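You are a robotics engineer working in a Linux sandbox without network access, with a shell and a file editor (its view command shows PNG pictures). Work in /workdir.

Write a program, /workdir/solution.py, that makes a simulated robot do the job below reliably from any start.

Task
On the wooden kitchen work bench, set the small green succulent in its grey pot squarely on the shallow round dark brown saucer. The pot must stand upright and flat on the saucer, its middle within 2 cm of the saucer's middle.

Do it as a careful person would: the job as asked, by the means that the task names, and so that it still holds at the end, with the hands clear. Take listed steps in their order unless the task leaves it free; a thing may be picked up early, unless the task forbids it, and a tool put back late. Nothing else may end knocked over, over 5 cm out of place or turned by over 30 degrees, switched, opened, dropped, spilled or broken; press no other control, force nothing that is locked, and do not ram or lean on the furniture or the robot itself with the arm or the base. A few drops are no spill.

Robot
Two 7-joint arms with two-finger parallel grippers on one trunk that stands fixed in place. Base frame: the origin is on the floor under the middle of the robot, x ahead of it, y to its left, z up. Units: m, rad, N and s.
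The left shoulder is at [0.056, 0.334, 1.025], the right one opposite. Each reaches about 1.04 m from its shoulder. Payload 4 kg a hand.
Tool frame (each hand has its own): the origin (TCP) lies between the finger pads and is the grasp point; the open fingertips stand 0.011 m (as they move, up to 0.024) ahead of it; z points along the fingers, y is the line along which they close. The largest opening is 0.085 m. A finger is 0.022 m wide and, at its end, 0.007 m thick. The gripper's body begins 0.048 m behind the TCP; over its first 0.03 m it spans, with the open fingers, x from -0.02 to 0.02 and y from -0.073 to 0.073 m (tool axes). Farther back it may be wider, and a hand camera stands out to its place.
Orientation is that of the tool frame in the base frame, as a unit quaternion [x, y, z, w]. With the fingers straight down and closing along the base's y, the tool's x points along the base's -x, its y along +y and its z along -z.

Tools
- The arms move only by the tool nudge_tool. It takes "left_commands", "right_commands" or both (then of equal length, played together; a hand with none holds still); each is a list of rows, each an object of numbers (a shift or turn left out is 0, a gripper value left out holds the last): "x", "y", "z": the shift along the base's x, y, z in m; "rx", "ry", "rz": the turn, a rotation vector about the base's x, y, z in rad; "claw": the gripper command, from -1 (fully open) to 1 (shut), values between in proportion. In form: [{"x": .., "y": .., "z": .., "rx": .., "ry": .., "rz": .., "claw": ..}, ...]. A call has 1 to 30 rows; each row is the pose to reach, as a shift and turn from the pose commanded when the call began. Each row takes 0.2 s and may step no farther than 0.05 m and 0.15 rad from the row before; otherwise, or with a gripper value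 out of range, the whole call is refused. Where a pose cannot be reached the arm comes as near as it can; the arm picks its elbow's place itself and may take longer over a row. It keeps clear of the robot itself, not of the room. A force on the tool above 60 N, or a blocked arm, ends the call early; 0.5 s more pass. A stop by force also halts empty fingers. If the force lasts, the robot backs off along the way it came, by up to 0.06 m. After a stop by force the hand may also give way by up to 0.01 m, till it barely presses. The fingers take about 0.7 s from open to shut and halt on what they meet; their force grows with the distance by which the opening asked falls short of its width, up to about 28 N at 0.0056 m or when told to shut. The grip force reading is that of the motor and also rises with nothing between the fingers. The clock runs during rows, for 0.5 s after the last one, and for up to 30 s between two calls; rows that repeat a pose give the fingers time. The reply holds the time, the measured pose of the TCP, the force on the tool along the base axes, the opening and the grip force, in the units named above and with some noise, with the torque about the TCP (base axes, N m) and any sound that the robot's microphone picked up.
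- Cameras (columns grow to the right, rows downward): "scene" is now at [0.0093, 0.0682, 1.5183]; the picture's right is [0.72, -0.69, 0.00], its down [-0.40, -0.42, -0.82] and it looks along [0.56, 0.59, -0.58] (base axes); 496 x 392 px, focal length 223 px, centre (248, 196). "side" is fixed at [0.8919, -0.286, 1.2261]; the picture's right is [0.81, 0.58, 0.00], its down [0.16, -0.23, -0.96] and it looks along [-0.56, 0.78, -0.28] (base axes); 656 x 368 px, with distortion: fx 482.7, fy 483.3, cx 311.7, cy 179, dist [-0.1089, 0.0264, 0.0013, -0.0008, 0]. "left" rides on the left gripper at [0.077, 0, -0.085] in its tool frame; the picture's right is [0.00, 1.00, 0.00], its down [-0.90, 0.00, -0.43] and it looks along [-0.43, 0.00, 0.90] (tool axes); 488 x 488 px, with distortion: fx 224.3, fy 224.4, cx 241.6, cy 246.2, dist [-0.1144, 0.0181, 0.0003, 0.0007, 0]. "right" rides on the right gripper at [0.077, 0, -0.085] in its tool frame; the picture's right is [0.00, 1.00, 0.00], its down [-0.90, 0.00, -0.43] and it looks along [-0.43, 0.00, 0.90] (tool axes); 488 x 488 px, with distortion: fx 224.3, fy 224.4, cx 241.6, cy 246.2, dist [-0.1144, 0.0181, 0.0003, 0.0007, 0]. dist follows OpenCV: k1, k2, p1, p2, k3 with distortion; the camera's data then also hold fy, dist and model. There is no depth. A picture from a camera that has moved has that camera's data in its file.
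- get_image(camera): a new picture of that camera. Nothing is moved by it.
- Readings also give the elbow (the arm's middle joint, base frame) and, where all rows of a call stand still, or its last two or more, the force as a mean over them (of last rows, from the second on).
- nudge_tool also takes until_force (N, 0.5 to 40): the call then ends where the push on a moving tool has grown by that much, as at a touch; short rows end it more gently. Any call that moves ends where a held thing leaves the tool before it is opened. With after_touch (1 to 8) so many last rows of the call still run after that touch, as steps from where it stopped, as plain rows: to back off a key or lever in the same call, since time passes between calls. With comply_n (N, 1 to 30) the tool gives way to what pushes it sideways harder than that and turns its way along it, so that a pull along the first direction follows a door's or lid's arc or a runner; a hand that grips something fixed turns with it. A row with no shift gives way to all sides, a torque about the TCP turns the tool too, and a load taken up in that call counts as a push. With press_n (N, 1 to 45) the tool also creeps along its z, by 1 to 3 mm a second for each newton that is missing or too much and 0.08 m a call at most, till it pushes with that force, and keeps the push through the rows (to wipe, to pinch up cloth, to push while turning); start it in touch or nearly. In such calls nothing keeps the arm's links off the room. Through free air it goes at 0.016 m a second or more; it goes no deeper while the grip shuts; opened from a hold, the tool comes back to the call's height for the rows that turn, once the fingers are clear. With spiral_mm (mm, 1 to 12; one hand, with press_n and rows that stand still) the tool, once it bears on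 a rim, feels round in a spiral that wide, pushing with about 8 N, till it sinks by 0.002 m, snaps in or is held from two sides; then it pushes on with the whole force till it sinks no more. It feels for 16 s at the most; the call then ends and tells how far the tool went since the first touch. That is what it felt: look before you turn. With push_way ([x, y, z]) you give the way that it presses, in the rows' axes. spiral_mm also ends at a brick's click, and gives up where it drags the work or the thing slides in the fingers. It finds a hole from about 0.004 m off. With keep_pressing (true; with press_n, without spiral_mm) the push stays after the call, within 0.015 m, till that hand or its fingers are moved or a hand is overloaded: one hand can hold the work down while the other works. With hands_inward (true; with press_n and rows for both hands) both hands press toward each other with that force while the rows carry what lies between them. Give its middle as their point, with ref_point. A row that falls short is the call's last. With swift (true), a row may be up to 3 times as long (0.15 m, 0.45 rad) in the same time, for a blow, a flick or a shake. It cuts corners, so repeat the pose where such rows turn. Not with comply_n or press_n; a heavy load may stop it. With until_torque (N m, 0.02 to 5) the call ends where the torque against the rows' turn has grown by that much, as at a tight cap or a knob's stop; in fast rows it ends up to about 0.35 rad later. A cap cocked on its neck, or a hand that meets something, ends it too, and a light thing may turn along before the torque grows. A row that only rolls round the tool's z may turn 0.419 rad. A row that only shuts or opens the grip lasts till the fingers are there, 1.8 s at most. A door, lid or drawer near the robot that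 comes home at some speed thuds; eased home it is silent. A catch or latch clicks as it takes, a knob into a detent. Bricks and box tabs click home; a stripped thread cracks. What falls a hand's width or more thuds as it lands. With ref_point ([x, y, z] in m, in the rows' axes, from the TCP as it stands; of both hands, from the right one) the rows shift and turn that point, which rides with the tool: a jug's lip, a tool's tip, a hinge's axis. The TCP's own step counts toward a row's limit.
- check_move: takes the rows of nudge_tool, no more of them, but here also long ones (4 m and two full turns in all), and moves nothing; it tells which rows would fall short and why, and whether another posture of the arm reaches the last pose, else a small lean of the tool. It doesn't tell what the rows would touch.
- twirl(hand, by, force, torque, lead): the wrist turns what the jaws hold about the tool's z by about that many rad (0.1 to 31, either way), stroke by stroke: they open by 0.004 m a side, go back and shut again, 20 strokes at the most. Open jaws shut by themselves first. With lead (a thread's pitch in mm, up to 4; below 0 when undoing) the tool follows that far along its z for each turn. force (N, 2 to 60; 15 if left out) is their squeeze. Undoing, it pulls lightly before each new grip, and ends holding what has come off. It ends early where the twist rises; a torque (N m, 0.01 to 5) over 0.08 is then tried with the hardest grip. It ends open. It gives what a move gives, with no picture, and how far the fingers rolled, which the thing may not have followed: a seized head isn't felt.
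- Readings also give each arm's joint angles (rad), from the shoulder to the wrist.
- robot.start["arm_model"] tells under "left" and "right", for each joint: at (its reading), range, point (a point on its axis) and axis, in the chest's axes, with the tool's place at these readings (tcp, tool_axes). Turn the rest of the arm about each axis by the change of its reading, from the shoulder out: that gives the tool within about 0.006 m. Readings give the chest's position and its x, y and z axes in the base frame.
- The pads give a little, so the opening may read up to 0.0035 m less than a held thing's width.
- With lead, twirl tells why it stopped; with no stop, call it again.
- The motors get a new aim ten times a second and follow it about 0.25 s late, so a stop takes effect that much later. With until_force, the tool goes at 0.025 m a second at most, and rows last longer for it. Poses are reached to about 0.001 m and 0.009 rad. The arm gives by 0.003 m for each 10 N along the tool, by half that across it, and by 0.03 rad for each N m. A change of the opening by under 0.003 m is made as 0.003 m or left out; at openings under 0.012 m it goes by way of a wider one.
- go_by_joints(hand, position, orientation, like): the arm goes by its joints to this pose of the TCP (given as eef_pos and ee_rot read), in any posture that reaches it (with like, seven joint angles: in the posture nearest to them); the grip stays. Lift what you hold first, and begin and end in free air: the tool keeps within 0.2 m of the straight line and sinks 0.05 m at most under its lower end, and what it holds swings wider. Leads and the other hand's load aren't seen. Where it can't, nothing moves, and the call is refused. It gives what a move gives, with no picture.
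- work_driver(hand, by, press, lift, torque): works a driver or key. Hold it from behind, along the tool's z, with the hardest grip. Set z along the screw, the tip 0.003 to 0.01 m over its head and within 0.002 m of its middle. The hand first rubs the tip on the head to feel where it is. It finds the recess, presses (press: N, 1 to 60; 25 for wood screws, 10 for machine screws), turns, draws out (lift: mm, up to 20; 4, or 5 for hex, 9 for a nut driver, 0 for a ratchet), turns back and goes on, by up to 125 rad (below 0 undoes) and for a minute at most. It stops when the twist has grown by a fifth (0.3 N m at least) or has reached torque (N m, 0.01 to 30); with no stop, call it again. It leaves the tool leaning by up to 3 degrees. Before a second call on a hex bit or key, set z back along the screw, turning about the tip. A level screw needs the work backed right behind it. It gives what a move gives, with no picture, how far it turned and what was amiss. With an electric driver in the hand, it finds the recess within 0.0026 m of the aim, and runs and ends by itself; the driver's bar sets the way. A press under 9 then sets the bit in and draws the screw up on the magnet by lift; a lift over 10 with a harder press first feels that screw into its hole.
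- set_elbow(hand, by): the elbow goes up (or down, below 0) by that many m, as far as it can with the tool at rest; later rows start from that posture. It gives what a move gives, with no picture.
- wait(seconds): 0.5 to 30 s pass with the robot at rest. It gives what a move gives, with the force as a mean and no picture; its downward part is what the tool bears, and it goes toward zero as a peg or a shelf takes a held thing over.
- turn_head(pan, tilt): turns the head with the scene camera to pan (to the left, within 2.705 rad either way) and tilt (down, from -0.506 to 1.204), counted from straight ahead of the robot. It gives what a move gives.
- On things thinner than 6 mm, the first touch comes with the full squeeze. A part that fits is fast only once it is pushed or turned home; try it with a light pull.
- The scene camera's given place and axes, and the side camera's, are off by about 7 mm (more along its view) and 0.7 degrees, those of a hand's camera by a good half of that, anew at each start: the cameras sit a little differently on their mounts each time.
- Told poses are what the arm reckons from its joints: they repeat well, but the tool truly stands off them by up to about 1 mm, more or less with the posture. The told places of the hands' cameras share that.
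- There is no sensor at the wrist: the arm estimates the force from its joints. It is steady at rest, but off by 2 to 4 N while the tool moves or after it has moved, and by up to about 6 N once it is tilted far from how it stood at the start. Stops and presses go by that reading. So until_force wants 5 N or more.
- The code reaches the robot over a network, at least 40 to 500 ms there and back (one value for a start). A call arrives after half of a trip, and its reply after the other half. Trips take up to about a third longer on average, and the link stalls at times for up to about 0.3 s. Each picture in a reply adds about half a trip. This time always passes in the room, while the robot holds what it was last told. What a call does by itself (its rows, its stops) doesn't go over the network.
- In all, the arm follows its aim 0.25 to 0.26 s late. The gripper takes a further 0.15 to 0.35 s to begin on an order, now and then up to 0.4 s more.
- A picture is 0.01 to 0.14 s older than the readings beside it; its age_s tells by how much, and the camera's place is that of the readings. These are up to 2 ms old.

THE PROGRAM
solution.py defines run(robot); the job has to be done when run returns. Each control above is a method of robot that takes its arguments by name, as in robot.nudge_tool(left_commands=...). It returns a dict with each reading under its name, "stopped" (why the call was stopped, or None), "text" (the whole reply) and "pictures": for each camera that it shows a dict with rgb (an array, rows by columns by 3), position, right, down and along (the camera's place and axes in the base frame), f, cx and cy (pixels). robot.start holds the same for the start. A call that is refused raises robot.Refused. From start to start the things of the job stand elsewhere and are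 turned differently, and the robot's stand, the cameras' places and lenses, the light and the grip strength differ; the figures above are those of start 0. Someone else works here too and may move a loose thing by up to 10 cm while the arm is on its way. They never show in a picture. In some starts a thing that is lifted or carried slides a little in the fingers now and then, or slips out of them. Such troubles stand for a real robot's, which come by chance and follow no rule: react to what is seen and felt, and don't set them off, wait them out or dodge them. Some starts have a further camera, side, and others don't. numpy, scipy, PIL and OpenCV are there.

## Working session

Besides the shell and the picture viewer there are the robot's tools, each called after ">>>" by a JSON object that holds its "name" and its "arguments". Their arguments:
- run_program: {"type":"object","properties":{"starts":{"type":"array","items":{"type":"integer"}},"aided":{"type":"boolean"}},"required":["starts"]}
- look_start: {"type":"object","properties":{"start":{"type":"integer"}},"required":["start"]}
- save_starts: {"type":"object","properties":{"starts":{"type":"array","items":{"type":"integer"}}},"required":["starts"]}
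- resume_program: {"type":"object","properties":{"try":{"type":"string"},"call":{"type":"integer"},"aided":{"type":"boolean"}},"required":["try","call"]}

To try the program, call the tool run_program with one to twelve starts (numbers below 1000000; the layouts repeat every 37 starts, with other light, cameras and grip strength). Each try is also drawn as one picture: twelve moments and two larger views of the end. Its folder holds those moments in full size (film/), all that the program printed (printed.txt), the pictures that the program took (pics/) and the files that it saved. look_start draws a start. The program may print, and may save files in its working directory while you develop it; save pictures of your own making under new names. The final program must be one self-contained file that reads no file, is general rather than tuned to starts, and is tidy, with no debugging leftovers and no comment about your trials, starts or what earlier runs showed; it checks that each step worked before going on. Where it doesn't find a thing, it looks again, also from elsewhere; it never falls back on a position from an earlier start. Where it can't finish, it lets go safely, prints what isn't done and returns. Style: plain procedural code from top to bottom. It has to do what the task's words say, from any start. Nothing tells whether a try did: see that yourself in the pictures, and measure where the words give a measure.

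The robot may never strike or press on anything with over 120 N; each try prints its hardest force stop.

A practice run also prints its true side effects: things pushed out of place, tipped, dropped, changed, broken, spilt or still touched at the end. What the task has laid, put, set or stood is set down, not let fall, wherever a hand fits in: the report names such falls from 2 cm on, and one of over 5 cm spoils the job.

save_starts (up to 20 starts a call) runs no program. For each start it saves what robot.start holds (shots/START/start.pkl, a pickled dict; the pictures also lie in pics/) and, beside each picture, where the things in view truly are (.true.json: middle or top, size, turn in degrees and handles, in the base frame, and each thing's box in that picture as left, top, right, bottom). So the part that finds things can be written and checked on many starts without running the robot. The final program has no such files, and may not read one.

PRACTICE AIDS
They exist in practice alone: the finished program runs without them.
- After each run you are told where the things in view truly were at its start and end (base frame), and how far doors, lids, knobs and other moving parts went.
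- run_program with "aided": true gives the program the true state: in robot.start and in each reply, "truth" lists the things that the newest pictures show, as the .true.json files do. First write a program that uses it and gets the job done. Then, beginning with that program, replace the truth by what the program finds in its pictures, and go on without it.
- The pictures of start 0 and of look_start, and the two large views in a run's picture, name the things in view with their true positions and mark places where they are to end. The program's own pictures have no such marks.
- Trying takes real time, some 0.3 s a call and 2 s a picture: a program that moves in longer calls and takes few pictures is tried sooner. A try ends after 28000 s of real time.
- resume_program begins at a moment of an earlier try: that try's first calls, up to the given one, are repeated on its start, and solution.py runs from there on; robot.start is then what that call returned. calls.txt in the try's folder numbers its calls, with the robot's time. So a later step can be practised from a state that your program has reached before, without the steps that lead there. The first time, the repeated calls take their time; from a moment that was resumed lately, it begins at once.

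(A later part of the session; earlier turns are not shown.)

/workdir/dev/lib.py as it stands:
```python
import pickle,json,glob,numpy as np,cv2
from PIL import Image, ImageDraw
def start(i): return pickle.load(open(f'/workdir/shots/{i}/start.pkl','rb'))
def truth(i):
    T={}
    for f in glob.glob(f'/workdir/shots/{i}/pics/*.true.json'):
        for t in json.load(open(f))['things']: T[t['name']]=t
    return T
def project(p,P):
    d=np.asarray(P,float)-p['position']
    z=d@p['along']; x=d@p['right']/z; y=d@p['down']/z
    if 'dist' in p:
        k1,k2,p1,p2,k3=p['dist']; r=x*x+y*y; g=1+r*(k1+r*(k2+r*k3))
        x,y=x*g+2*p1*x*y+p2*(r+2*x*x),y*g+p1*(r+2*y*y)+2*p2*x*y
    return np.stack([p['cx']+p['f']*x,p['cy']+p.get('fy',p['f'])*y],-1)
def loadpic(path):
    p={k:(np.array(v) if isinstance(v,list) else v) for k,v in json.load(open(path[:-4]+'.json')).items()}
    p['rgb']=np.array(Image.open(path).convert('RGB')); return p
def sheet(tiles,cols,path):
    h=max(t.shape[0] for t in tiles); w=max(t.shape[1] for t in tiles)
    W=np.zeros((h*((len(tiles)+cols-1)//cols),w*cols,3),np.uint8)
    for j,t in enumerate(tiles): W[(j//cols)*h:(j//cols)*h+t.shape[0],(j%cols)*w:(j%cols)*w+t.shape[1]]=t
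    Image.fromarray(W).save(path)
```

View /tmp/a.png

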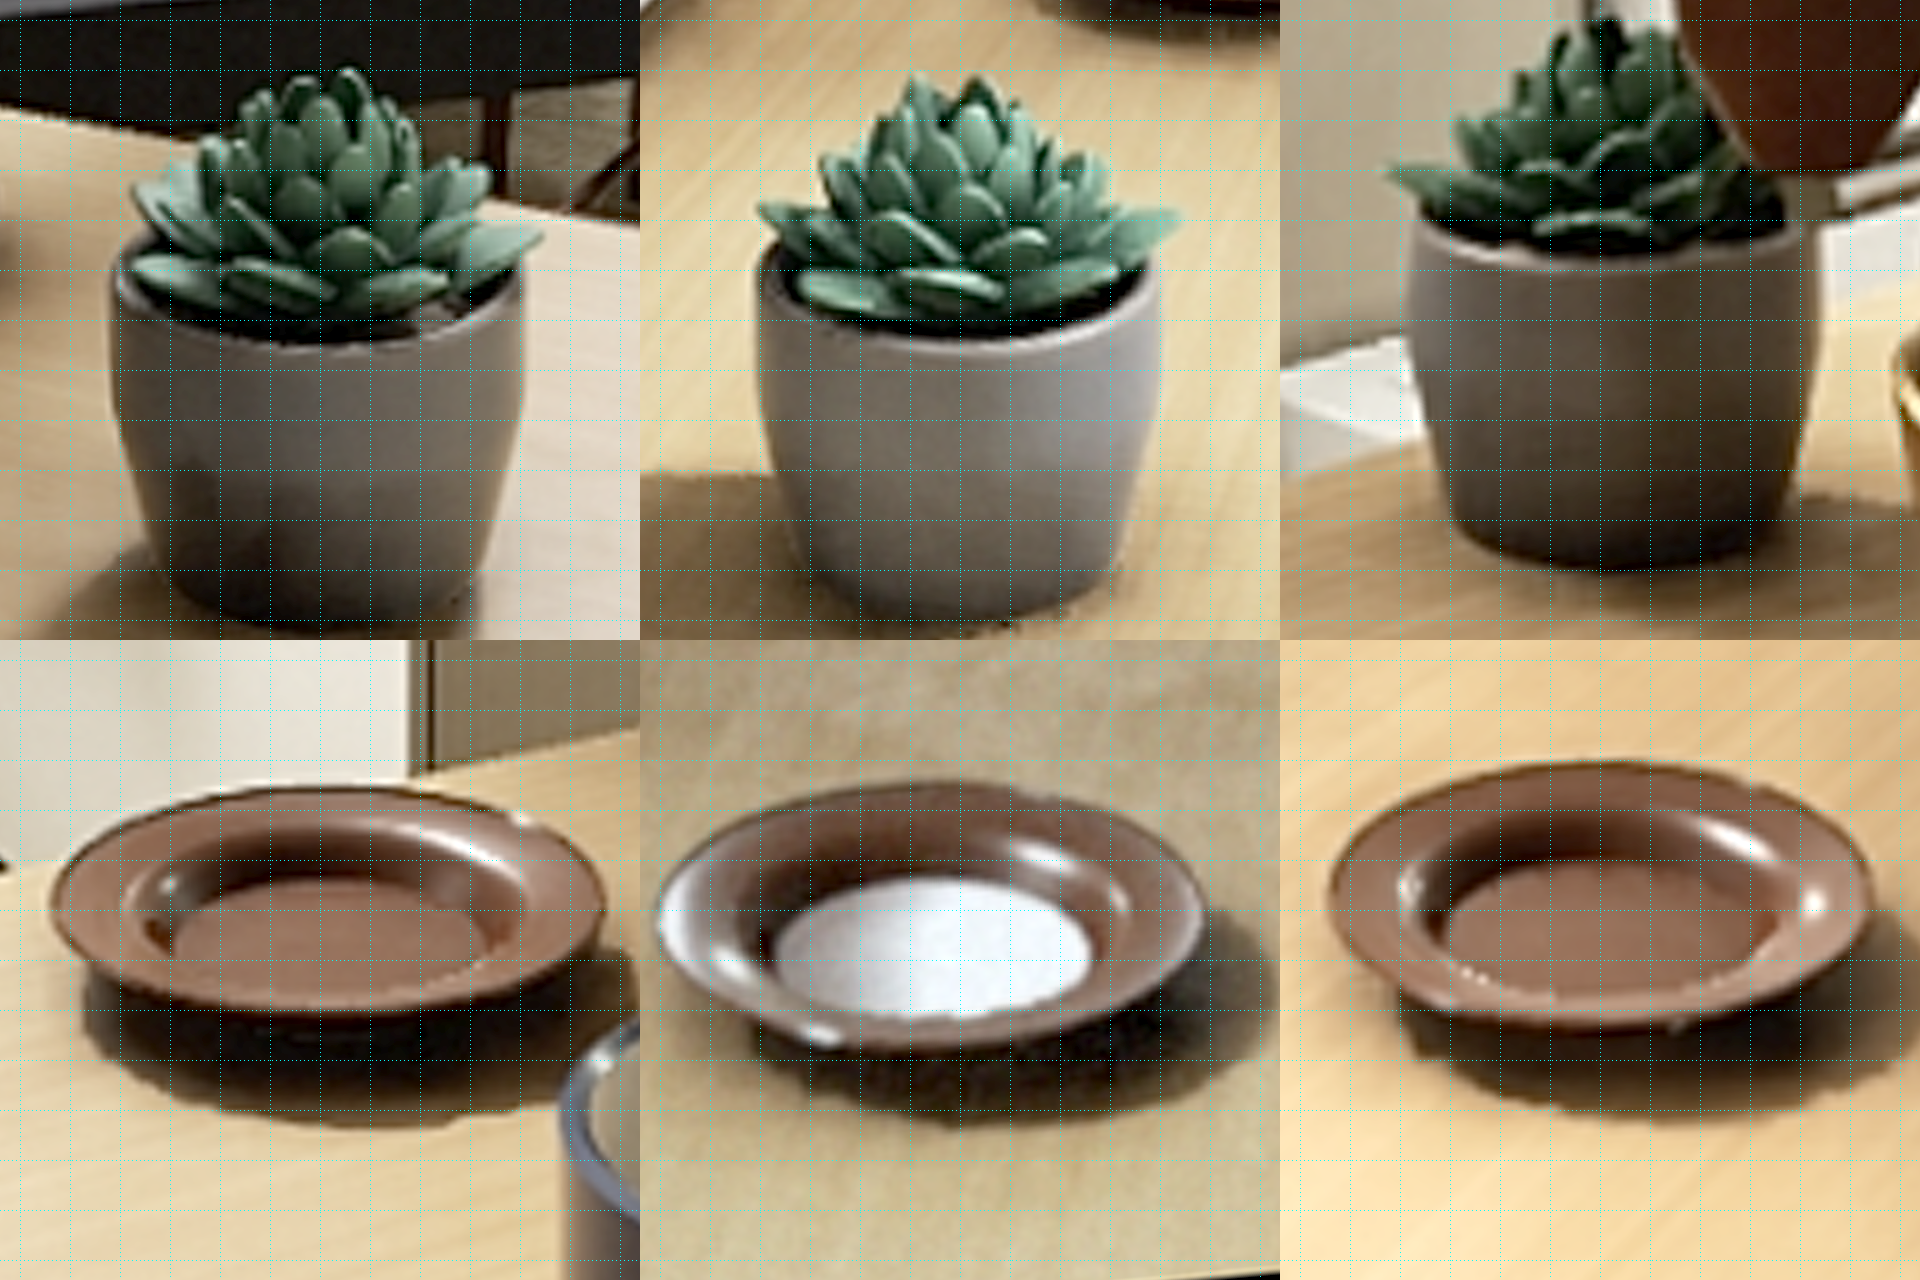

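```bash
cd /workdir; cat > dev/kin.py <<'E'
import numpy as np
from scipy.spatial.transform import Rotation as Rot
def fk(m,q,chest):
    R=np.eye(3); t=np.zeros(3); pts=[]; axs=[]
    for a,p,d in zip(m['axis'],m['point'],np.asarray(q)-m['at']):
        a=np.array(a)/np.linalg.norm(a); p=np.array(p)
        pts.append(R@p+t+chest); axs.append(R@a)
        K=np.array([[0,-a[2],a[1]],[a[2],0,-a[0]],[-a[1],a[0],0]])
        Q=np.eye(3)+np.sin(d)*K+(1-np.cos(d))*K@K
        t=R@(p-Q@p)+t; R=R@Q
    return R@np.array(m['tcp'])+t+chest,R@np.array(m['tool_axes']).T,np.array(pts),np.array(axs)
def ik(m,chest,pos,rot,q0,it=80):
    q=np.array(q0,float); lo,hi=np.array(m['range']).T
    for _ in range(it):
        p,R,pts,axs=fk(m,q,chest)
        e=np.r_[pos-p,0.3*Rot.from_matrix(rot@R.T).as_rotvec()]
        if np.linalg.norm(e)<3e-4: break
        J=np.r_[np.cross(axs,p-pts).T,0.3*axs.T]
        dq=J.T@np.linalg.solve(J@J.T+1e-3*np.eye(6),e)
        dq*=min(1,0.3/np.abs(dq).max())
        q=np.clip(q+dq,lo+0.05,hi-0.05)
    return q,np.linalg.norm(e)
def orient(yaw,pitch):
    z=np.array([np.cos(yaw)*np.cos(pitch),np.sin(yaw)*np.cos(pitch),-np.sin(pitch)])
    y=np.array([np.sin(yaw),-np.cos(yaw),0])
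    return np.stack([np.cross(y,z),y,z],1)
E
cat > /tmp/a.py <<'E'
import sys; sys.path.insert(0,'/workdir/dev')
from lib import *; from kin import *
np.set_printoptions(precision=2,suppress=True,linewidth=200)
print(orient(0,0.5))
for i in range(20):
    s=start(i); m=s['arm_model']['left']; ch=np.array(s['chest position']); T=truth(i)
    print(i,np.array(s['left_joint angles']),np.array(s['right_joint angles']))
    for n in ('succulent','small dish'):
      c=np.array(T[n]['centre']); c[2]=0.89
      yaw=np.arctan2(c[1]-0.334,c[0]-0.056); out=''
      for pitch in (20,30,40,50):
        q,e=ik(m,ch,c,orient(yaw,np.radians(pitch)),[-yaw,0.8,0,1.5,0,-0.3,1.57])
        out+=f' | {pitch} {e:.3f} {q[[1,3,5,6]]}'
      print('    ',n[:4],'%.2f %4.0f'%(np.hypot(c[1]-0.334,c[0]-0.056),np.degrees(yaw)),out)
E
python3 /tmp/a.py
cat > /tmp/b.py <<'E'
import sys; sys.path.insert(0,'/workdir/dev')
from lib import *
tiles=[]
for i in (0,2,4,12,13,16,17,18):
    s=start(i); p=s['pictures']['scene']
    gx=1.5-np.arange(500)*0.003; gy=1.3-np.arange(700)*0.003
    P=np.stack(np.broadcast_arrays(gx[:,None],gy[None,:],0.85),-1)
    uv=project(p,P).astype(np.float32)
    im=cv2.remap(p['rgb'],uv[...,0],uv[...,1],cv2.INTER_CUBIC)
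    im[(P-p['position'])@p['along']<0.05]=0
    for k in range(0,500,33): im[int(round(k/33*33.33)),::5]=(0,255,255)
    for k in range(0,700,33): im[::5,min(699,int(round(k/33*33.33)))]=(0,255,255)
    tiles.append(im)
sheet(tiles,3,'/tmp/a.png')
E
sed -i 's/range(0,500,33)/range(0,490,33)/' /tmp/b.py; python3 /tmp/b.py
```

```text
[[ 0.48  0.    0.88]
 [ 0.   -1.    0.  ]
 [ 0.88  0.   -0.48]]
0 [-0.76  0.1   0.56  1.72 -0.06  1.34 -1.81] [ 0.87  0.43  0.01  1.26 -0.    1.45  2.28]
     succ 0.70   45  | 20 0.000 [ 1.01  1.97 -0.97  0.62] | 30 0.000 [ 0.87  1.89 -0.65  0.66] | 40 0.000 [ 0.76  1.77 -0.31  0.8 ] | 50 0.000 [0.72 1.63 0.18 0.9 ]
     smal 0.52   -6  | 20 0.054 [ 1.02  2.48 -1.57  0.54] | 30 0.017 [ 0.76  2.48 -1.13  0.44] | 40 0.000 [ 0.57  2.39 -0.68  0.45] | 50 0.000 [ 0.46  2.24 -0.29  0.66]
1 [-1.04 -0.1  -0.49  1.8  -0.05  1.43 -2.58] [ 0.88  0.41  0.04  1.15 -0.02  1.58  2.3 ]
     succ 0.59   36  | 20 0.000 [ 0.96  2.33 -1.28  0.52] | 30 0.000 [ 0.78  2.26 -0.91  0.51] | 40 0.000 [ 0.65  2.15 -0.53  0.59] | 50 0.000 [ 0.55  2.   -0.15  0.86]
     smal 0.45   10  | 20 0.162 [ 1.17  2.48 -1.93  0.64] | 30 0.140 [ 0.8   2.48 -1.35  0.49] | 40 0.064 [ 0.53  2.48 -0.82  0.41] | 50 0.000 [ 0.39  2.43 -0.38  0.49]
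2 [-0.31  0.34 -1.01  1.43  0.29  1.52  2.45] [-0.25  0.22 -0.78  1.38  0.15  1.6   2.63]
     succ 0.92  -10  | 20 0.000 [ 1.23  1.12 -0.42  0.86] | 30 0.000 [ 1.12  1.01 -0.05  0.89] | 40 0.000 [1.16 0.81 0.43 0.53] | 50 0.000 [1.28 0.42 0.86 0.21]
     smal 0.80  -42  | 20 0.000 [ 1.09  1.63 -0.75  0.72] | 30 0.000 [ 0.97  1.55 -0.45  0.79] | 40 0.000 [ 0.87  1.42 -0.04  0.9 ] | 50 0.000 [0.93 1.24 0.47 0.68]
3 [-0.29 -0.02 -0.01  1.49  0.    1.67 -2.86] [ 0.88  0.41  0.04  1.11 -0.02  1.62  2.3 ]
     succ 0.52   37  | 20 0.039 [ 1.01  2.48 -1.53  0.53] | 30 0.002 [ 0.75  2.48 -1.1   0.43] | 40 0.000 [ 0.58  2.37 -0.66  0.47] | 50 0.000 [ 0.47  2.22 -0.27  0.68]
     smal 0.56   13  | 20 0.000 [ 0.96  2.42 -1.37  0.5 ] | 30 0.000 [ 0.76  2.35 -0.98  0.47] | 40 0.000 [ 0.62  2.24 -0.58  0.54] | 50 0.000 [ 0.52  2.09 -0.2   0.79]
4 [ 0.05  0.32 -0.61  1.32  0.18  1.56  2.5 ] [-0.24  0.19 -0.72  1.34  0.13  1.65  2.68]
     succ 0.91  -15  | 20 0.000 [ 1.22  1.16 -0.45  0.85] | 30 0.000 [ 1.1   1.06 -0.09  0.9 ] | 40 0.000 [1.14 0.87 0.4  0.57] | 50 0.000 [1.25 0.52 0.81 0.27]
     smal 0.78  -37  | 20 0.000 [ 1.08  1.7  -0.79  0.7 ] | 30 0.000 [ 0.95  1.62 -0.49  0.77] | 40 0.000 [ 0.85  1.49 -0.1   0.9 ] | 50 0.000 [0.89 1.32 0.42 0.72]
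5 [ 0.02  0.21 -0.48  1.29  0.1   1.66  2.66] [0.6  0.1  0.   1.4  0.   1.65 2.55]
     succ 0.94   -9  | 20 0.000 [ 1.27  0.98 -0.33  0.9 ] | 30 0.000 [1.18 0.85 0.09 0.78] | 40 0.000 [1.26 0.6  0.54 0.38] | 50 0.043 [1.42 0.08 1.   0.01]
     smal 0.79  -31  | 20 0.000 [ 1.09  1.65 -0.76  0.71] | 30 0.000 [ 0.96  1.57 -0.46  0.79] | 40 0.000 [ 0.86  1.44 -0.06  0.9 ] | 50 0.000 [0.92 1.27 0.45 0.69]
6 [ 0.09  0.2  -0.35  1.53  0.07  1.43  2.69] [-0.21  0.23 -0.72  1.49  0.15  1.48  2.63]
     succ 0.87  -12  | 20 0.000 [ 1.17  1.33 -0.55  0.81] | 30 0.000 [ 1.05  1.23 -0.23  0.89] | 40 0.000 [1.03 1.08 0.26 0.72] | 50 0.000 [1.13 0.82 0.68 0.43]
     smal 0.83  -36  | 20 0.000 [ 1.12  1.52 -0.67  0.75] | 30 0.000 [ 1.    1.43 -0.37  0.84] | 40 0.000 [0.92 1.29 0.08 0.86] | 50 0.000 [1.01 1.09 0.55 0.59]
7 [-0.55  0.2  -1.03  1.48  0.17  1.56  2.67] [-0.27  0.23 -0.83  1.31  0.17  1.68  2.62]
     succ 0.95  -17  | 20 0.000 [ 1.28  0.92 -0.3   0.91] | 30 0.000 [1.21 0.79 0.14 0.73] | 40 0.000 [1.3  0.51 0.58 0.32] | 50 0.068 [ 1.43  0.08  1.   -0.02]
     smal 0.80  -25  | 20 0.000 [ 1.1   1.62 -0.73  0.73] | 30 0.000 [ 0.97  1.53 -0.43  0.8 ] | 40 0.000 [ 0.88  1.4  -0.02  0.9 ] | 50 0.000 [0.94 1.22 0.48 0.67]
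8 [ 0.06  0.37 -0.63  1.43  0.22  1.41  2.44] [ 0.52  0.04 -0.03  1.39  0.    1.71  2.6 ]
     succ 0.92  -14  | 20 0.000 [ 1.23  1.11 -0.41  0.87] | 30 0.000 [ 1.12  1.   -0.04  0.88] | 40 0.000 [1.17 0.8  0.44 0.52] | 50 0.000 [1.3  0.38 0.87 0.19]
     smal 0.75  -44  | 20 0.000 [ 1.04  1.84 -0.88  0.66] | 30 0.000 [ 0.91  1.76 -0.58  0.71] | 40 0.000 [ 0.8   1.64 -0.22  0.86] | 50 0.000 [0.8  1.48 0.31 0.81]
9 [ 0.06  0.2  -0.41  1.44  0.08  1.52  2.68] [ 0.25  0.1  -0.38  1.42  0.04  1.63  2.52]
     succ 0.96   -7  | 20 0.000 [ 1.29  0.88 -0.27  0.92] | 30 0.000 [1.23 0.74 0.18 0.68] | 40 0.000 [1.33 0.42 0.62 0.26] | 50 0.088 [ 1.44  0.08  0.99 -0.04]
     smal 0.84  -37  | 20 0.000 [ 1.13  1.48 -0.65  0.76] | 30 0.000 [ 1.01  1.4  -0.35  0.85] | 40 0.000 [0.94 1.26 0.12 0.84] | 50 0.000 [1.03 1.05 0.58 0.56]
10 [ 0.12  0.27 -0.44  1.4   0.11  1.49  2.59] [-0.52  0.18 -0.98  1.46  0.15  1.58  2.7 ]
     succ 0.80  -21  | 20 0.000 [ 1.09  1.65 -0.76  0.71] | 30 0.000 [ 0.96  1.57 -0.46  0.79] | 40 0.000 [ 0.86  1.44 -0.06  0.9 ] | 50 0.000 [0.92 1.26 0.45 0.69]
     smal 0.78  -41  | 20 0.000 [ 1.07  1.72 -0.8   0.69] | 30 0.000 [ 0.94  1.64 -0.5   0.76] | 40 0.000 [ 0.84  1.52 -0.12  0.89] | 50 0.000 [0.87 1.35 0.4  0.74]
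11 [ 0.12  0.34 -0.53  1.39  0.17  1.47  2.5 ] [-0.97  0.42 -1.74  1.48  0.42  1.73  2.43]
     succ 0.79  -29  | 20 0.000 [ 1.09  1.66 -0.76  0.71] | 30 0.000 [ 0.96  1.57 -0.46  0.79] | 40 0.000 [ 0.86  1.45 -0.06  0.9 ] | 50 0.000 [0.92 1.27 0.45 0.69]
     smal 0.78  -45  | 20 0.000 [ 1.07  1.73 -0.81  0.69] | 30 0.000 [ 0.94  1.65 -0.51  0.76] | 40 0.000 [ 0.84  1.52 -0.12  0.89] | 50 0.000 [0.87 1.35 0.4  0.74]
12 [-0.2   0.1   0.44  1.59 -0.04  1.46 -2.5 ] [ 0.86  0.38  0.04  1.22 -0.02  1.54  2.32]
     succ 0.42   22  | 20 0.172 [ 1.23  2.48 -1.99  0.6 ] | 30 0.223 [ 0.79  2.48 -1.49  0.47] | 40 0.140 [ 0.49  2.48 -0.88  0.4 ] | 50 0.036 [ 0.34  2.48 -0.43  0.42]
     smal 0.46    0  | 20 0.161 [ 1.17  2.48 -1.93  0.63] | 30 0.139 [ 0.8   2.48 -1.35  0.49] | 40 0.064 [ 0.53  2.48 -0.82  0.41] | 50 0.000 [ 0.39  2.43 -0.38  0.49]
13 [ 0.32  0.38 -0.37  1.19  0.13  1.6   2.48] [ 2.23 -0.53  1.6   1.51  0.53  1.61  2.54]
     succ 0.87  -29  | 20 0.000 [ 1.17  1.33 -0.56  0.8 ] | 30 0.000 [ 1.05  1.24 -0.24  0.89] | 40 0.000 [1.03 1.09 0.26 0.73] | 50 0.000 [1.12 0.83 0.68 0.44]
     smal 0.77  -41  | 20 0.000 [ 1.06  1.76 -0.83  0.68] | 30 0.000 [ 0.93  1.68 -0.53  0.75] | 40 0.000 [ 0.83  1.55 -0.15  0.89] | 50 0.000 [0.85 1.39 0.37 0.76]
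14 [-0.08  0.22 -0.61  1.28  0.13  1.68  2.64] [-0.59  0.29 -1.2   1.47  0.27  1.56  2.54]
     succ 0.88  -19  | 20 0.000 [ 1.18  1.31 -0.54  0.81] | 30 0.000 [ 1.06  1.21 -0.22  0.89] | 40 0.000 [1.05 1.05 0.28 0.7 ] | 50 0.000 [1.14 0.79 0.7  0.41]
     smal 0.81  -37  | 20 0.000 [ 1.1   1.61 -0.73  0.73] | 30 0.000 [ 0.97  1.53 -0.43  0.8 ] | 40 0.000 [ 0.88  1.4  -0.02  0.9 ] | 50 0.000 [0.94 1.22 0.48 0.66]
15 [ 0.61  0.13 -0.    1.3   0.    1.71  2.52] [ 0.53  0.03 -0.01  1.39  0.    1.72  2.61]
     succ 0.91  -23  | 20 0.000 [ 1.22  1.15 -0.44  0.85] | 30 0.000 [ 1.11  1.05 -0.08  0.9 ] | 40 0.000 [1.14 0.86 0.4  0.56] | 50 0.000 [1.25 0.5  0.82 0.26]
     smal 0.80  -36  | 20 0.000 [ 1.09  1.64 -0.75  0.72] | 30 0.000 [ 0.97  1.55 -0.45  0.79] | 40 0.000 [ 0.87  1.42 -0.04  0.9 ] | 50 0.000 [0.93 1.24 0.47 0.68]
16 [-0.01  0.31 -0.65  1.4   0.19  1.5   2.51] [-0.01  0.34 -0.68  1.41  0.21  1.47  2.48]
     succ 0.81  -18  | 20 0.000 [ 1.1   1.59 -0.71  0.73] | 30 0.000 [ 0.98  1.5  -0.41  0.81] | 40 0.000 [0.89 1.37 0.01 0.89] | 50 0.000 [0.96 1.19 0.5  0.65]
     smal 0.89  -28  | 20 0.000 [ 1.19  1.25 -0.5   0.83] | 30 0.000 [ 1.07  1.15 -0.17  0.9 ] | 40 0.000 [1.08 0.98 0.33 0.65] | 50 0.000 [1.18 0.69 0.74 0.36]
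17 [-1.09  0.08  0.19  1.47 -0.02  1.59 -1.87] [ 0.87  0.42  0.01  1.28 -0.    1.45  2.29]
     succ 0.76   38  | 20 0.000 [ 1.06  1.78 -0.84  0.68] | 30 0.000 [ 0.93  1.7  -0.53  0.74] | 40 0.000 [ 0.82  1.58 -0.17  0.88] | 50 0.000 [0.83 1.42 0.35 0.78]
     smal 0.51   -6  | 20 0.070 [ 1.04  2.48 -1.62  0.55] | 30 0.034 [ 0.76  2.48 -1.16  0.44] | 40 0.000 [ 0.56  2.42 -0.7   0.44] | 50 0.000 [ 0.45  2.27 -0.3   0.64]
18 [-0.16  0.22 -0.67  1.45  0.13  1.52  2.64] [ 0.57  0.15 -0.08  1.38  0.01  1.61  2.49]
     succ 0.75   -6  | 20 0.000 [ 1.05  1.8  -0.85  0.67] | 30 0.000 [ 0.92  1.72 -0.55  0.73] | 40 0.000 [ 0.81  1.6  -0.18  0.87] | 50 0.000 [0.82 1.44 0.34 0.79]
     smal 0.92  -36  | 20 0.000 [ 1.23  1.12 -0.42  0.86] | 30 0.000 [ 1.12  1.01 -0.05  0.89] | 40 0.000 [1.17 0.81 0.43 0.53] | 50 0.000 [1.29 0.41 0.86 0.21]
19 [ 0.53  0.15 -0.12  1.24  0.02  1.76  2.5 ] [ 0.58  0.08 -0.    1.39  0.    1.68  2.57]
     succ 0.82  -17  | 20 0.000 [ 1.11  1.55 -0.69  0.74] | 30 0.000 [ 0.99  1.47 -0.39  0.82] | 40 0.000 [0.91 1.33 0.04 0.88] | 50 0.000 [0.98 1.14 0.53 0.62]
     smal 0.70  -40  | 20 0.000 [ 1.01  1.98 -0.99  0.61] | 30 0.000 [ 0.87  1.91 -0.67  0.65] | 40 0.000 [ 0.76  1.79 -0.32  0.79] | 50 0.000 [0.71 1.65 0.17 0.9 ]
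```

View /tmp/a.png

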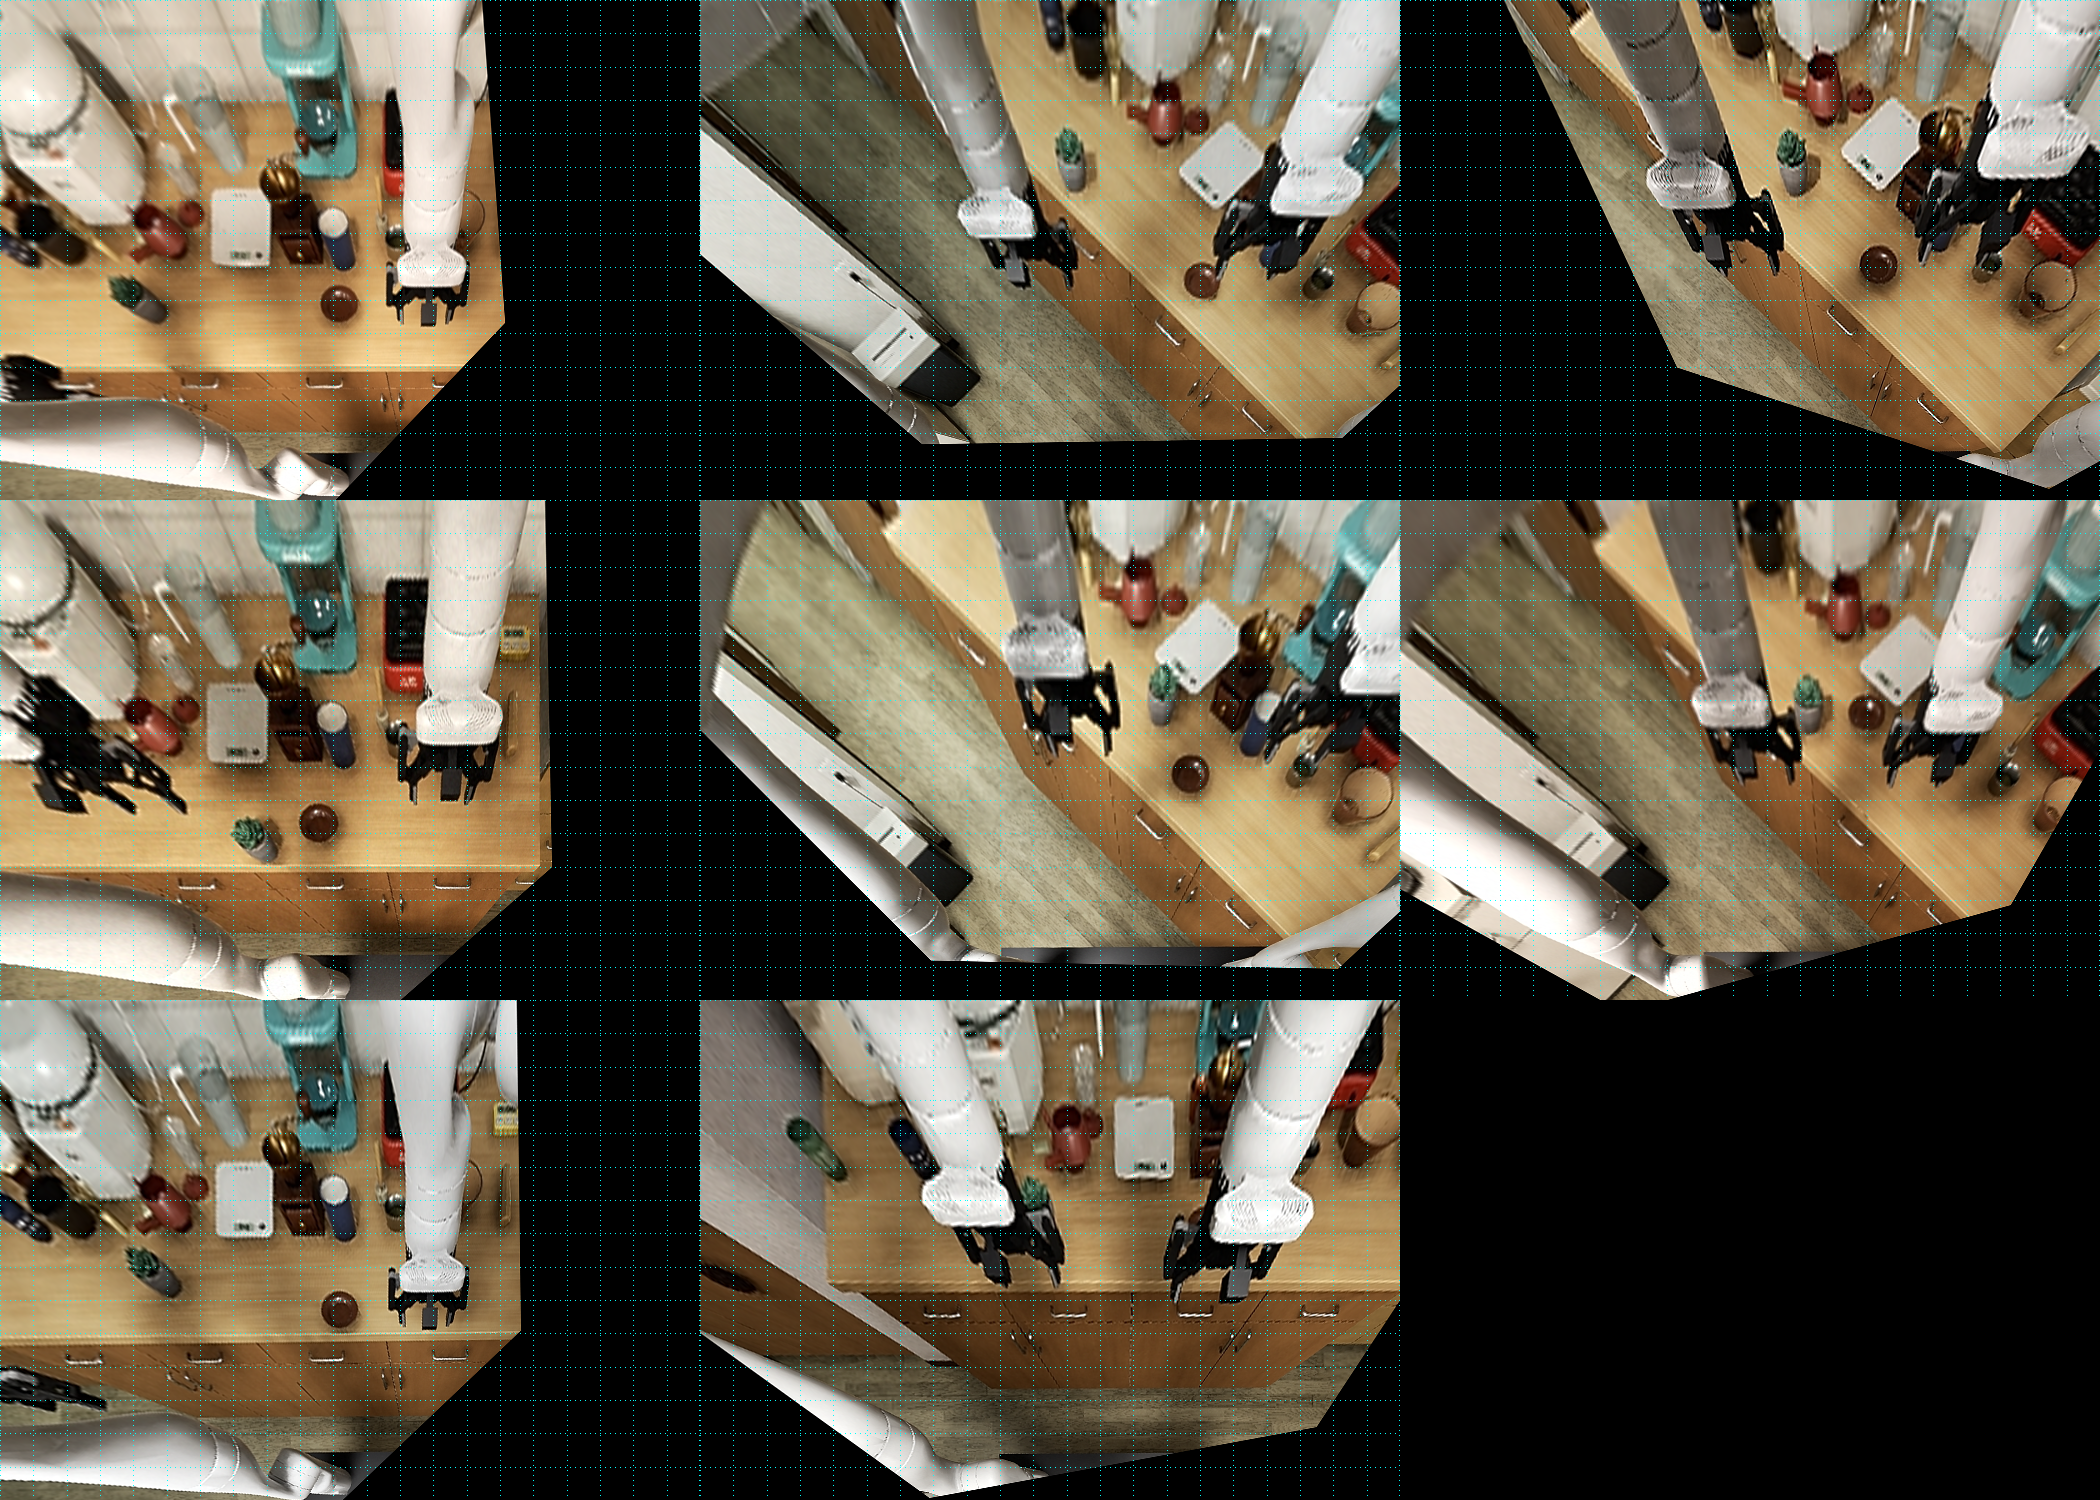

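```bash
cd /workdir; cat > /tmp/a.py <<'E'
import sys; sys.path.insert(0,'/workdir/dev')
from lib import *
tiles=[]
for i,h in ((3,'right'),(1,'right'),(9,'left'),(7,'left'),(18,'right'),(16,'right')):
    s=start(i); p=s['pictures']['side']; c=np.array(s[h+'_eef_pos'])+[0,0,0.08]
    d=c-p['position']; d/=np.linalg.norm(d); r=np.cross(d,[0,0,1]); r/=np.linalg.norm(r); dn=np.cross(d,r)
    print(i,d)
    g=(np.arange(640)-320)*0.0004
    P=c+g[None,:,None]*r+g[:,None,None]*dn
    uv=project(p,P).astype(np.float32)
    im=cv2.remap(p['rgb'],uv[...,0],uv[...,1],cv2.INTER_CUBIC)
    im=(255*(im/255.)**0.45).astype(np.uint8)
    for k in range(20,640,50):
        im[k,::4]=(0,255,255); im[::4,k]=(0,255,255)
    tiles.append(im)
sheet(tiles,3,'/tmp/a.png')
E
python3 /tmp/a.py
```

```text
3 [-0.55163903  0.81430531 -0.18055815]
1 [-0.57954501  0.81305374  0.0554184 ]
9 [-0.60765419 -0.76190303 -0.22418775]
7 [-0.66169395 -0.72596332 -0.18745232]
18 [-0.6351132   0.76909269  0.07160766]
16 [0.63208557 0.7740935  0.03531414]
```

View /tmp/a.png

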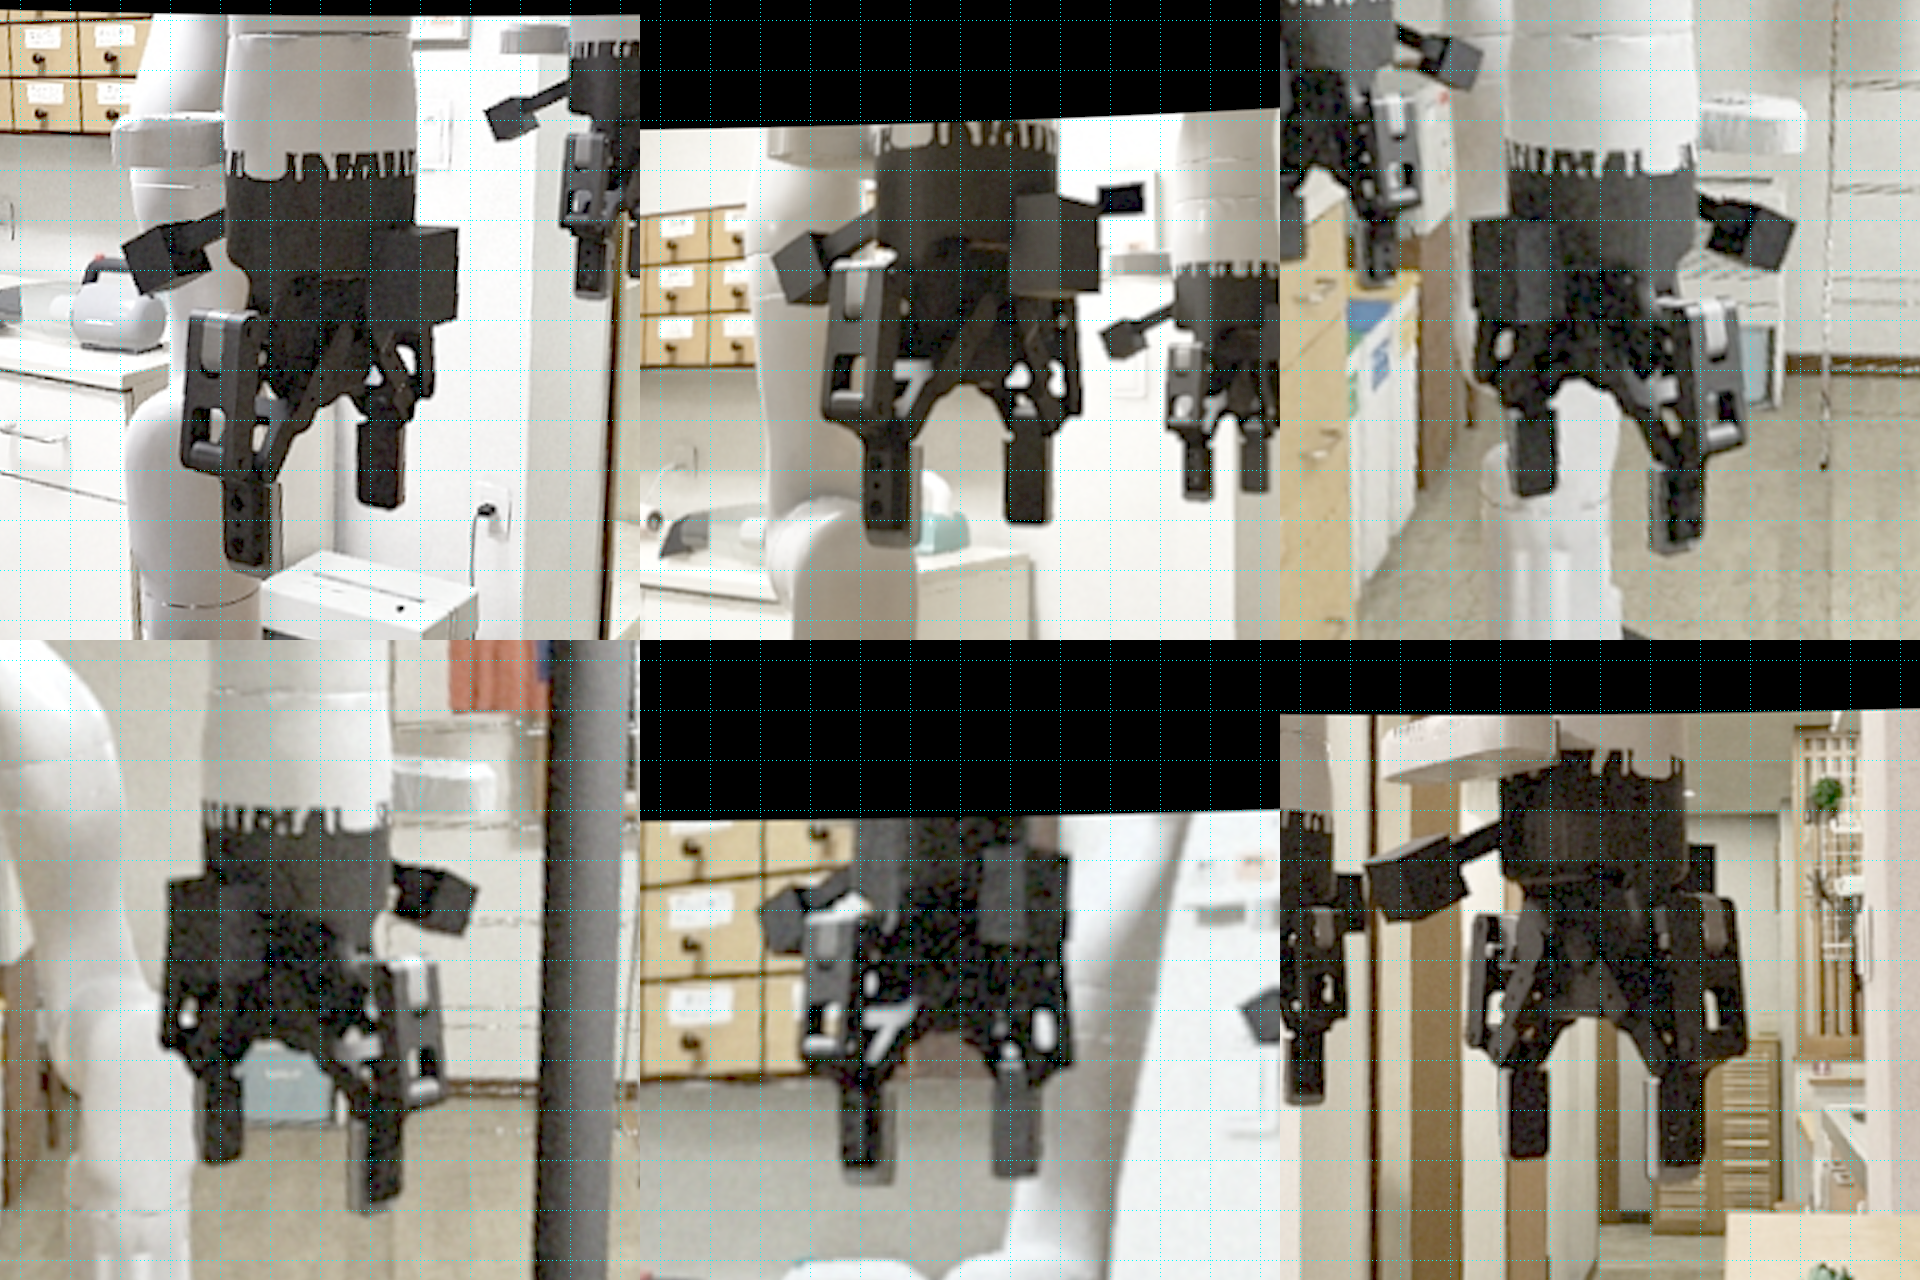

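```bash
cd /workdir; cat > dev/common.py <<'E'

def pose(r,hand):
    return np.array(r[hand+'_eef_pos']),Rot.from_quat(r[hand+'_ee_rot']).as_matrix()
def show(tag,r,hand='left'):
    print(tag,'t',r['clock'],'pos',r[hand+'_eef_pos'],'F',r[hand+'_ft_force'],'T',r[hand+'_wrist_torque'],'gap',r[hand+'_finger_gap'],r[hand+'_finger_force'],'q',r[hand+'_joint angles'],'stop',r['stopped'],list(r.get('pictures',{})))
    for t in r.get('truth',[]) if isinstance(r.get('truth'),list) else []:
        if t['name'] in('succulent','small dish'): print('      ',t['name'],t['centre'],t['yaw'],t['tilt'],t['foot_top_z'])
def move(robot,r,hand,pos,rot=None,step=0.03,claw=None,**kw):
    p,R=pose(r,hand); d=np.asarray(pos)-p
    w=Rot.from_matrix(rot@R.T).as_rotvec() if rot is not None else np.zeros(3)
    n=int(min(30,max(1,np.ceil(max(np.linalg.norm(d)/step,np.linalg.norm(w)/0.12)))))
    rows=[]
    for k in range(1,n+1):
        v=np.r_[d,w]*k/n
        row=dict(zip(('x','y','z','rx','ry','rz'),map(float,v)))
        if claw is not None: row['claw']=claw
        rows.append(row)
    return robot.nudge_tool(**{hand+'_commands':rows},**kw)
def tr(r,name):
    for t in r['truth']:
        if t['name']==name: return np.array(t['centre'])
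E
cat dev/kin.py dev/common.py > solution.py; cat >> solution.py <<'E'
def run(robot):
    r=robot.start; m=r['arm_model']['left']; ch=np.array(r['chest position'])
    print(r['truth'])
    pot=tr(r,'succulent'); dish=tr(r,'small dish')
    r=move(robot,r,'right',[0.22,-0.62,1.15],step=0.045); show('park',r,'right'); print(r['text'])
    yaw=np.arctan2(pot[1]-0.334,pot[0]-0.056); th=np.radians(22); R=orient(yaw,th); u=np.array([np.cos(yaw),np.sin(yaw),0])
    def at(c,back,h): return np.r_[c[:2],0.85+h]-back*u
    p=at(pot,0.16,0.2)
    q,e=ik(m,ch,p,R,[-yaw,0.8,0,1.5,0,-0.5,0]); print(q,e)
    r=robot.go_by_joints(hand='left',position=list(p),orientation=list(Rot.from_matrix(R).as_quat()),like=list(q)); show('pre',r)
    g=robot.get_image(camera='left'); print(g['text'],g.keys()); show('img',g)
    robot.get_image(camera='scene')
    for back,h in ((0.16,0.1),(0.12,0.04),(0.07,0.035),(0.035,0.035),(0.010,0.035)):
        r=move(robot,r,'left',at(pot,back,h),R,step=0.015); show(f'app {back}',r)
        g=robot.get_image(camera='left'); show('img',g)
        c=tr(g,'succulent')
        if c is not None and back>0.05: pot=c
    robot.get_image(camera='side')
    for h in (0.035,0.045,0.055,0.035):
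        r=move(robot,r,'left',at(pot,0.010,h),R,step=0.005); show(f'h {h}',r)
        r=robot.nudge_tool(left_commands=[{'claw':1}]); show('shut',r)
        g=robot.get_image(camera='left'); show('img',g)
        r=robot.nudge_tool(left_commands=[{'claw':-1}]); show('open',r)
    r=robot.nudge_tool(left_commands=[{'claw':1}]); show('shut',r)
    r=move(robot,r,'left',at(pot,0.010,0.07),R,step=0.007); show('lift',r)
    g=robot.get_image(camera='left'); show('img',g)
    g=robot.get_image(camera='side'); show('img',g); dish=tr(g,'small dish')
    yaw=np.arctan2(dish[1]-0.334,dish[0]-0.056); R=orient(yaw,th); u=np.array([np.cos(yaw),np.sin(yaw),0])
    for back in (0.12,0.08,0.04,0.01):
        r=move(robot,r,'left',at(dish,back,0.07),R,step=0.02); show('carry',r)
        g=robot.get_image(camera='left'); show('img',g)
    robot.get_image(camera='scene')
    r=move(robot,r,'left',at(dish,0.01,0.035),R,step=0.002,until_force=6); show('down',r); print(r['text'])
    g=robot.get_image(camera='side'); show('img',g)
    r=robot.nudge_tool(left_commands=[{'claw':-1}]); show('open',r)
    g=robot.get_image(camera='left'); show('img',g)
    p,_=pose(r,'left')
    r=move(robot,r,'left',p-0.07*u,R,step=0.01); show('back',r)
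    g=robot.get_image(camera='left'); show('img',g)
    r=move(robot,r,'left',p-0.14*u+[0,0,0.05],R,step=0.02); show('back',r)
    g=robot.get_image(camera='left'); show('img',g)
    g=robot.get_image(camera='side'); show('img',g)
E
```

```text
(no output)
```

>>> {"name": "run_program", "arguments": {"starts": [10], "aided": true}}

```text
start 10: the program crashed; ended at 13 s after 3 calls; force stops 0; side effects: none; picture: runs/002_start10/film.png
truly, at the start (base frame, m): succulent middle [0.797, 0.046, 0.902], turned -36.0 degrees; small dish middle [0.641, -0.177, 0.86], turned 41.0 degrees; coffee mill crank middle [0.79, -0.341, 1.039], turned to 0.0 degrees (shut 0.0, open 360.0); mug middle [0.75, -0.352, 0.895], turned -5.0 degrees; oil pot middle [0.636, -0.481, 0.868], turned -45.0 degrees
truly, at the end (base frame, m): succulent middle [0.797, 0.046, 0.902], turned -36.0 degrees; small dish middle [0.641, -0.177, 0.86], turned 41.0 degrees; wooden pestle middle [0.449, -0.747, 0.864], turned 43.0 degrees; egg steamer switch middle [0.292, -0.9, 0.91], slid to 0.0 (shut 0.0, open 0.01); sesame mortar middle [0.537, -0.622, 0.882], turned -45.0 degrees; kitchen scale tare button middle [0.897, -0.176, 0.869], slid to -0.0 (shut 0.0, open 0.002); egg steamer cover middle [0.365, -0.973, 0.992], turned -135.0 degrees; coffee mill hopper middle [0.834, -0.297, 0.969], turned -135.0 degrees
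truly, parts that move: coffee mill crank turns from 0 (shut) to 360 (open) degrees: 0 at the start, 0 to 0 on the way, 0 at the end; kitchen scale tare button slides from 0 (shut) to 2 (open) mm: -0 at the start, -0 to -0 on the way, -0 at the end; egg steamer switch slides from 0 (shut) to 10 (open) mm: 0 at the start, 0 to 0 on the way, 0 at the end
 -0.5975, 1.1484] F [0.3, 1.5, -0.7] T [-0.21, 0.12, 0.09] gap 0.0853 0.0 q [-1.868, 0.846, -2.169, 1.503, 0.773, 2.053, 3.065] stop None []
       succulent [0.797, 0.046, 0.902] -36.0 0 [0.85, 0.955]
       small dish [0.641, -0.177, 0.86] 41.0 0 [0.85, 0.869]
clock: 4.1
left_eef_pos: [0.4332, 0.1528, 1.0991]
left_ee_rot: [0.001, 1.0, -0.001, 0.001]
left_ft_force: [0.4, -0.3, -0.3]
left_wrist_torque: [0.09, 0.07, -0.14]
left_finger_gap: 0.0853
left_finger_force: 0.1
left_joint angles: [0.115, 0.269, -0.442, 1.401, 0.113, 1.494, 2.592]
left_elbow: [0.1689, 0.3229, 1.4312]
right_eef_pos: [0.2299, -0.5975, 1.1484]
right_ee_rot: [0.001, 1.0, 0.001, 0.001]
right_ft_force: [0.3, 1.5, -0.7]
right_wrist_torque: [-0.21, 0.12, 0.09]
right_finger_gap: 0.0853
right_finger_force: 0.0
right_joint angles: [-1.868, 0.846, -2.169, 1.503, 0.773, 2.053, 3.065]
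right_elbow: [-0.046, -0.624, 1.307]
right hand out of reach, approached as far as the arm can: row 10 (row 10: joint 6, 7 at its end (1 is at the shoulder); short by 0.025 m and 0.0 rad)
right joints allow a turn about the tool's z of: [6.283, 0.0]
chest position: [-0.0, -0.0, 1.0249]
chest axes: [[1.0, -0.0001, 0.0], [0.0001, 1.0, 0.0], [0.0, 0.0, 1.0]]
head pan, tilt: [0.103, 0.761]
[ 3.46867489e-01  3.73580239e-01 -1.71550555e-02  2.12072615e+00
  9.65894553e-03 -5.39493492e-01  5.89082013e-04] 4.243212160230165e-05
pre t 12.4 pos [0.6477, 0.1034, 1.0496] F [2.9, -0.5, -2.0] T [-0.08, 0.08, 0.12] gap 0.0853 0.0 q [0.349, 0.375, -0.017, 2.122, 0.0, -0.541, 0.01] stop None []
       succulent [0.797, 0.046, 0.902] -36.0 0 [0.85, 0.955]
       small dish [0.641, -0.177, 0.86] 41.0 0 [0.85, 0.869]
taken dict_keys(['stopped', 'text', 'taken', 'truth', 'pictures'])
Traceback (most recent call last):
  File "solution.py", line 58, in run
    g=robot.get_image(camera='left'); print(g['text'],g.keys()); show('img',g)
                                                                 ~~~~^^^^^^^^^
  File "solution.py", line 31, in show
    print(tag,'t',r['clock'],'pos',r[hand+'_eef_pos'],'F',r[hand+'_ft_force'],'T',r[hand+'_wrist_torque'],'gap',r[hand+'_finger_gap'],r[hand+'_finger_force'],'q',r[hand+'_joint angles'],'stop',r['stopped'],list(r.get('pictures',{})))
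                  ~^^^^^^^^^
KeyError: 'clock'
```

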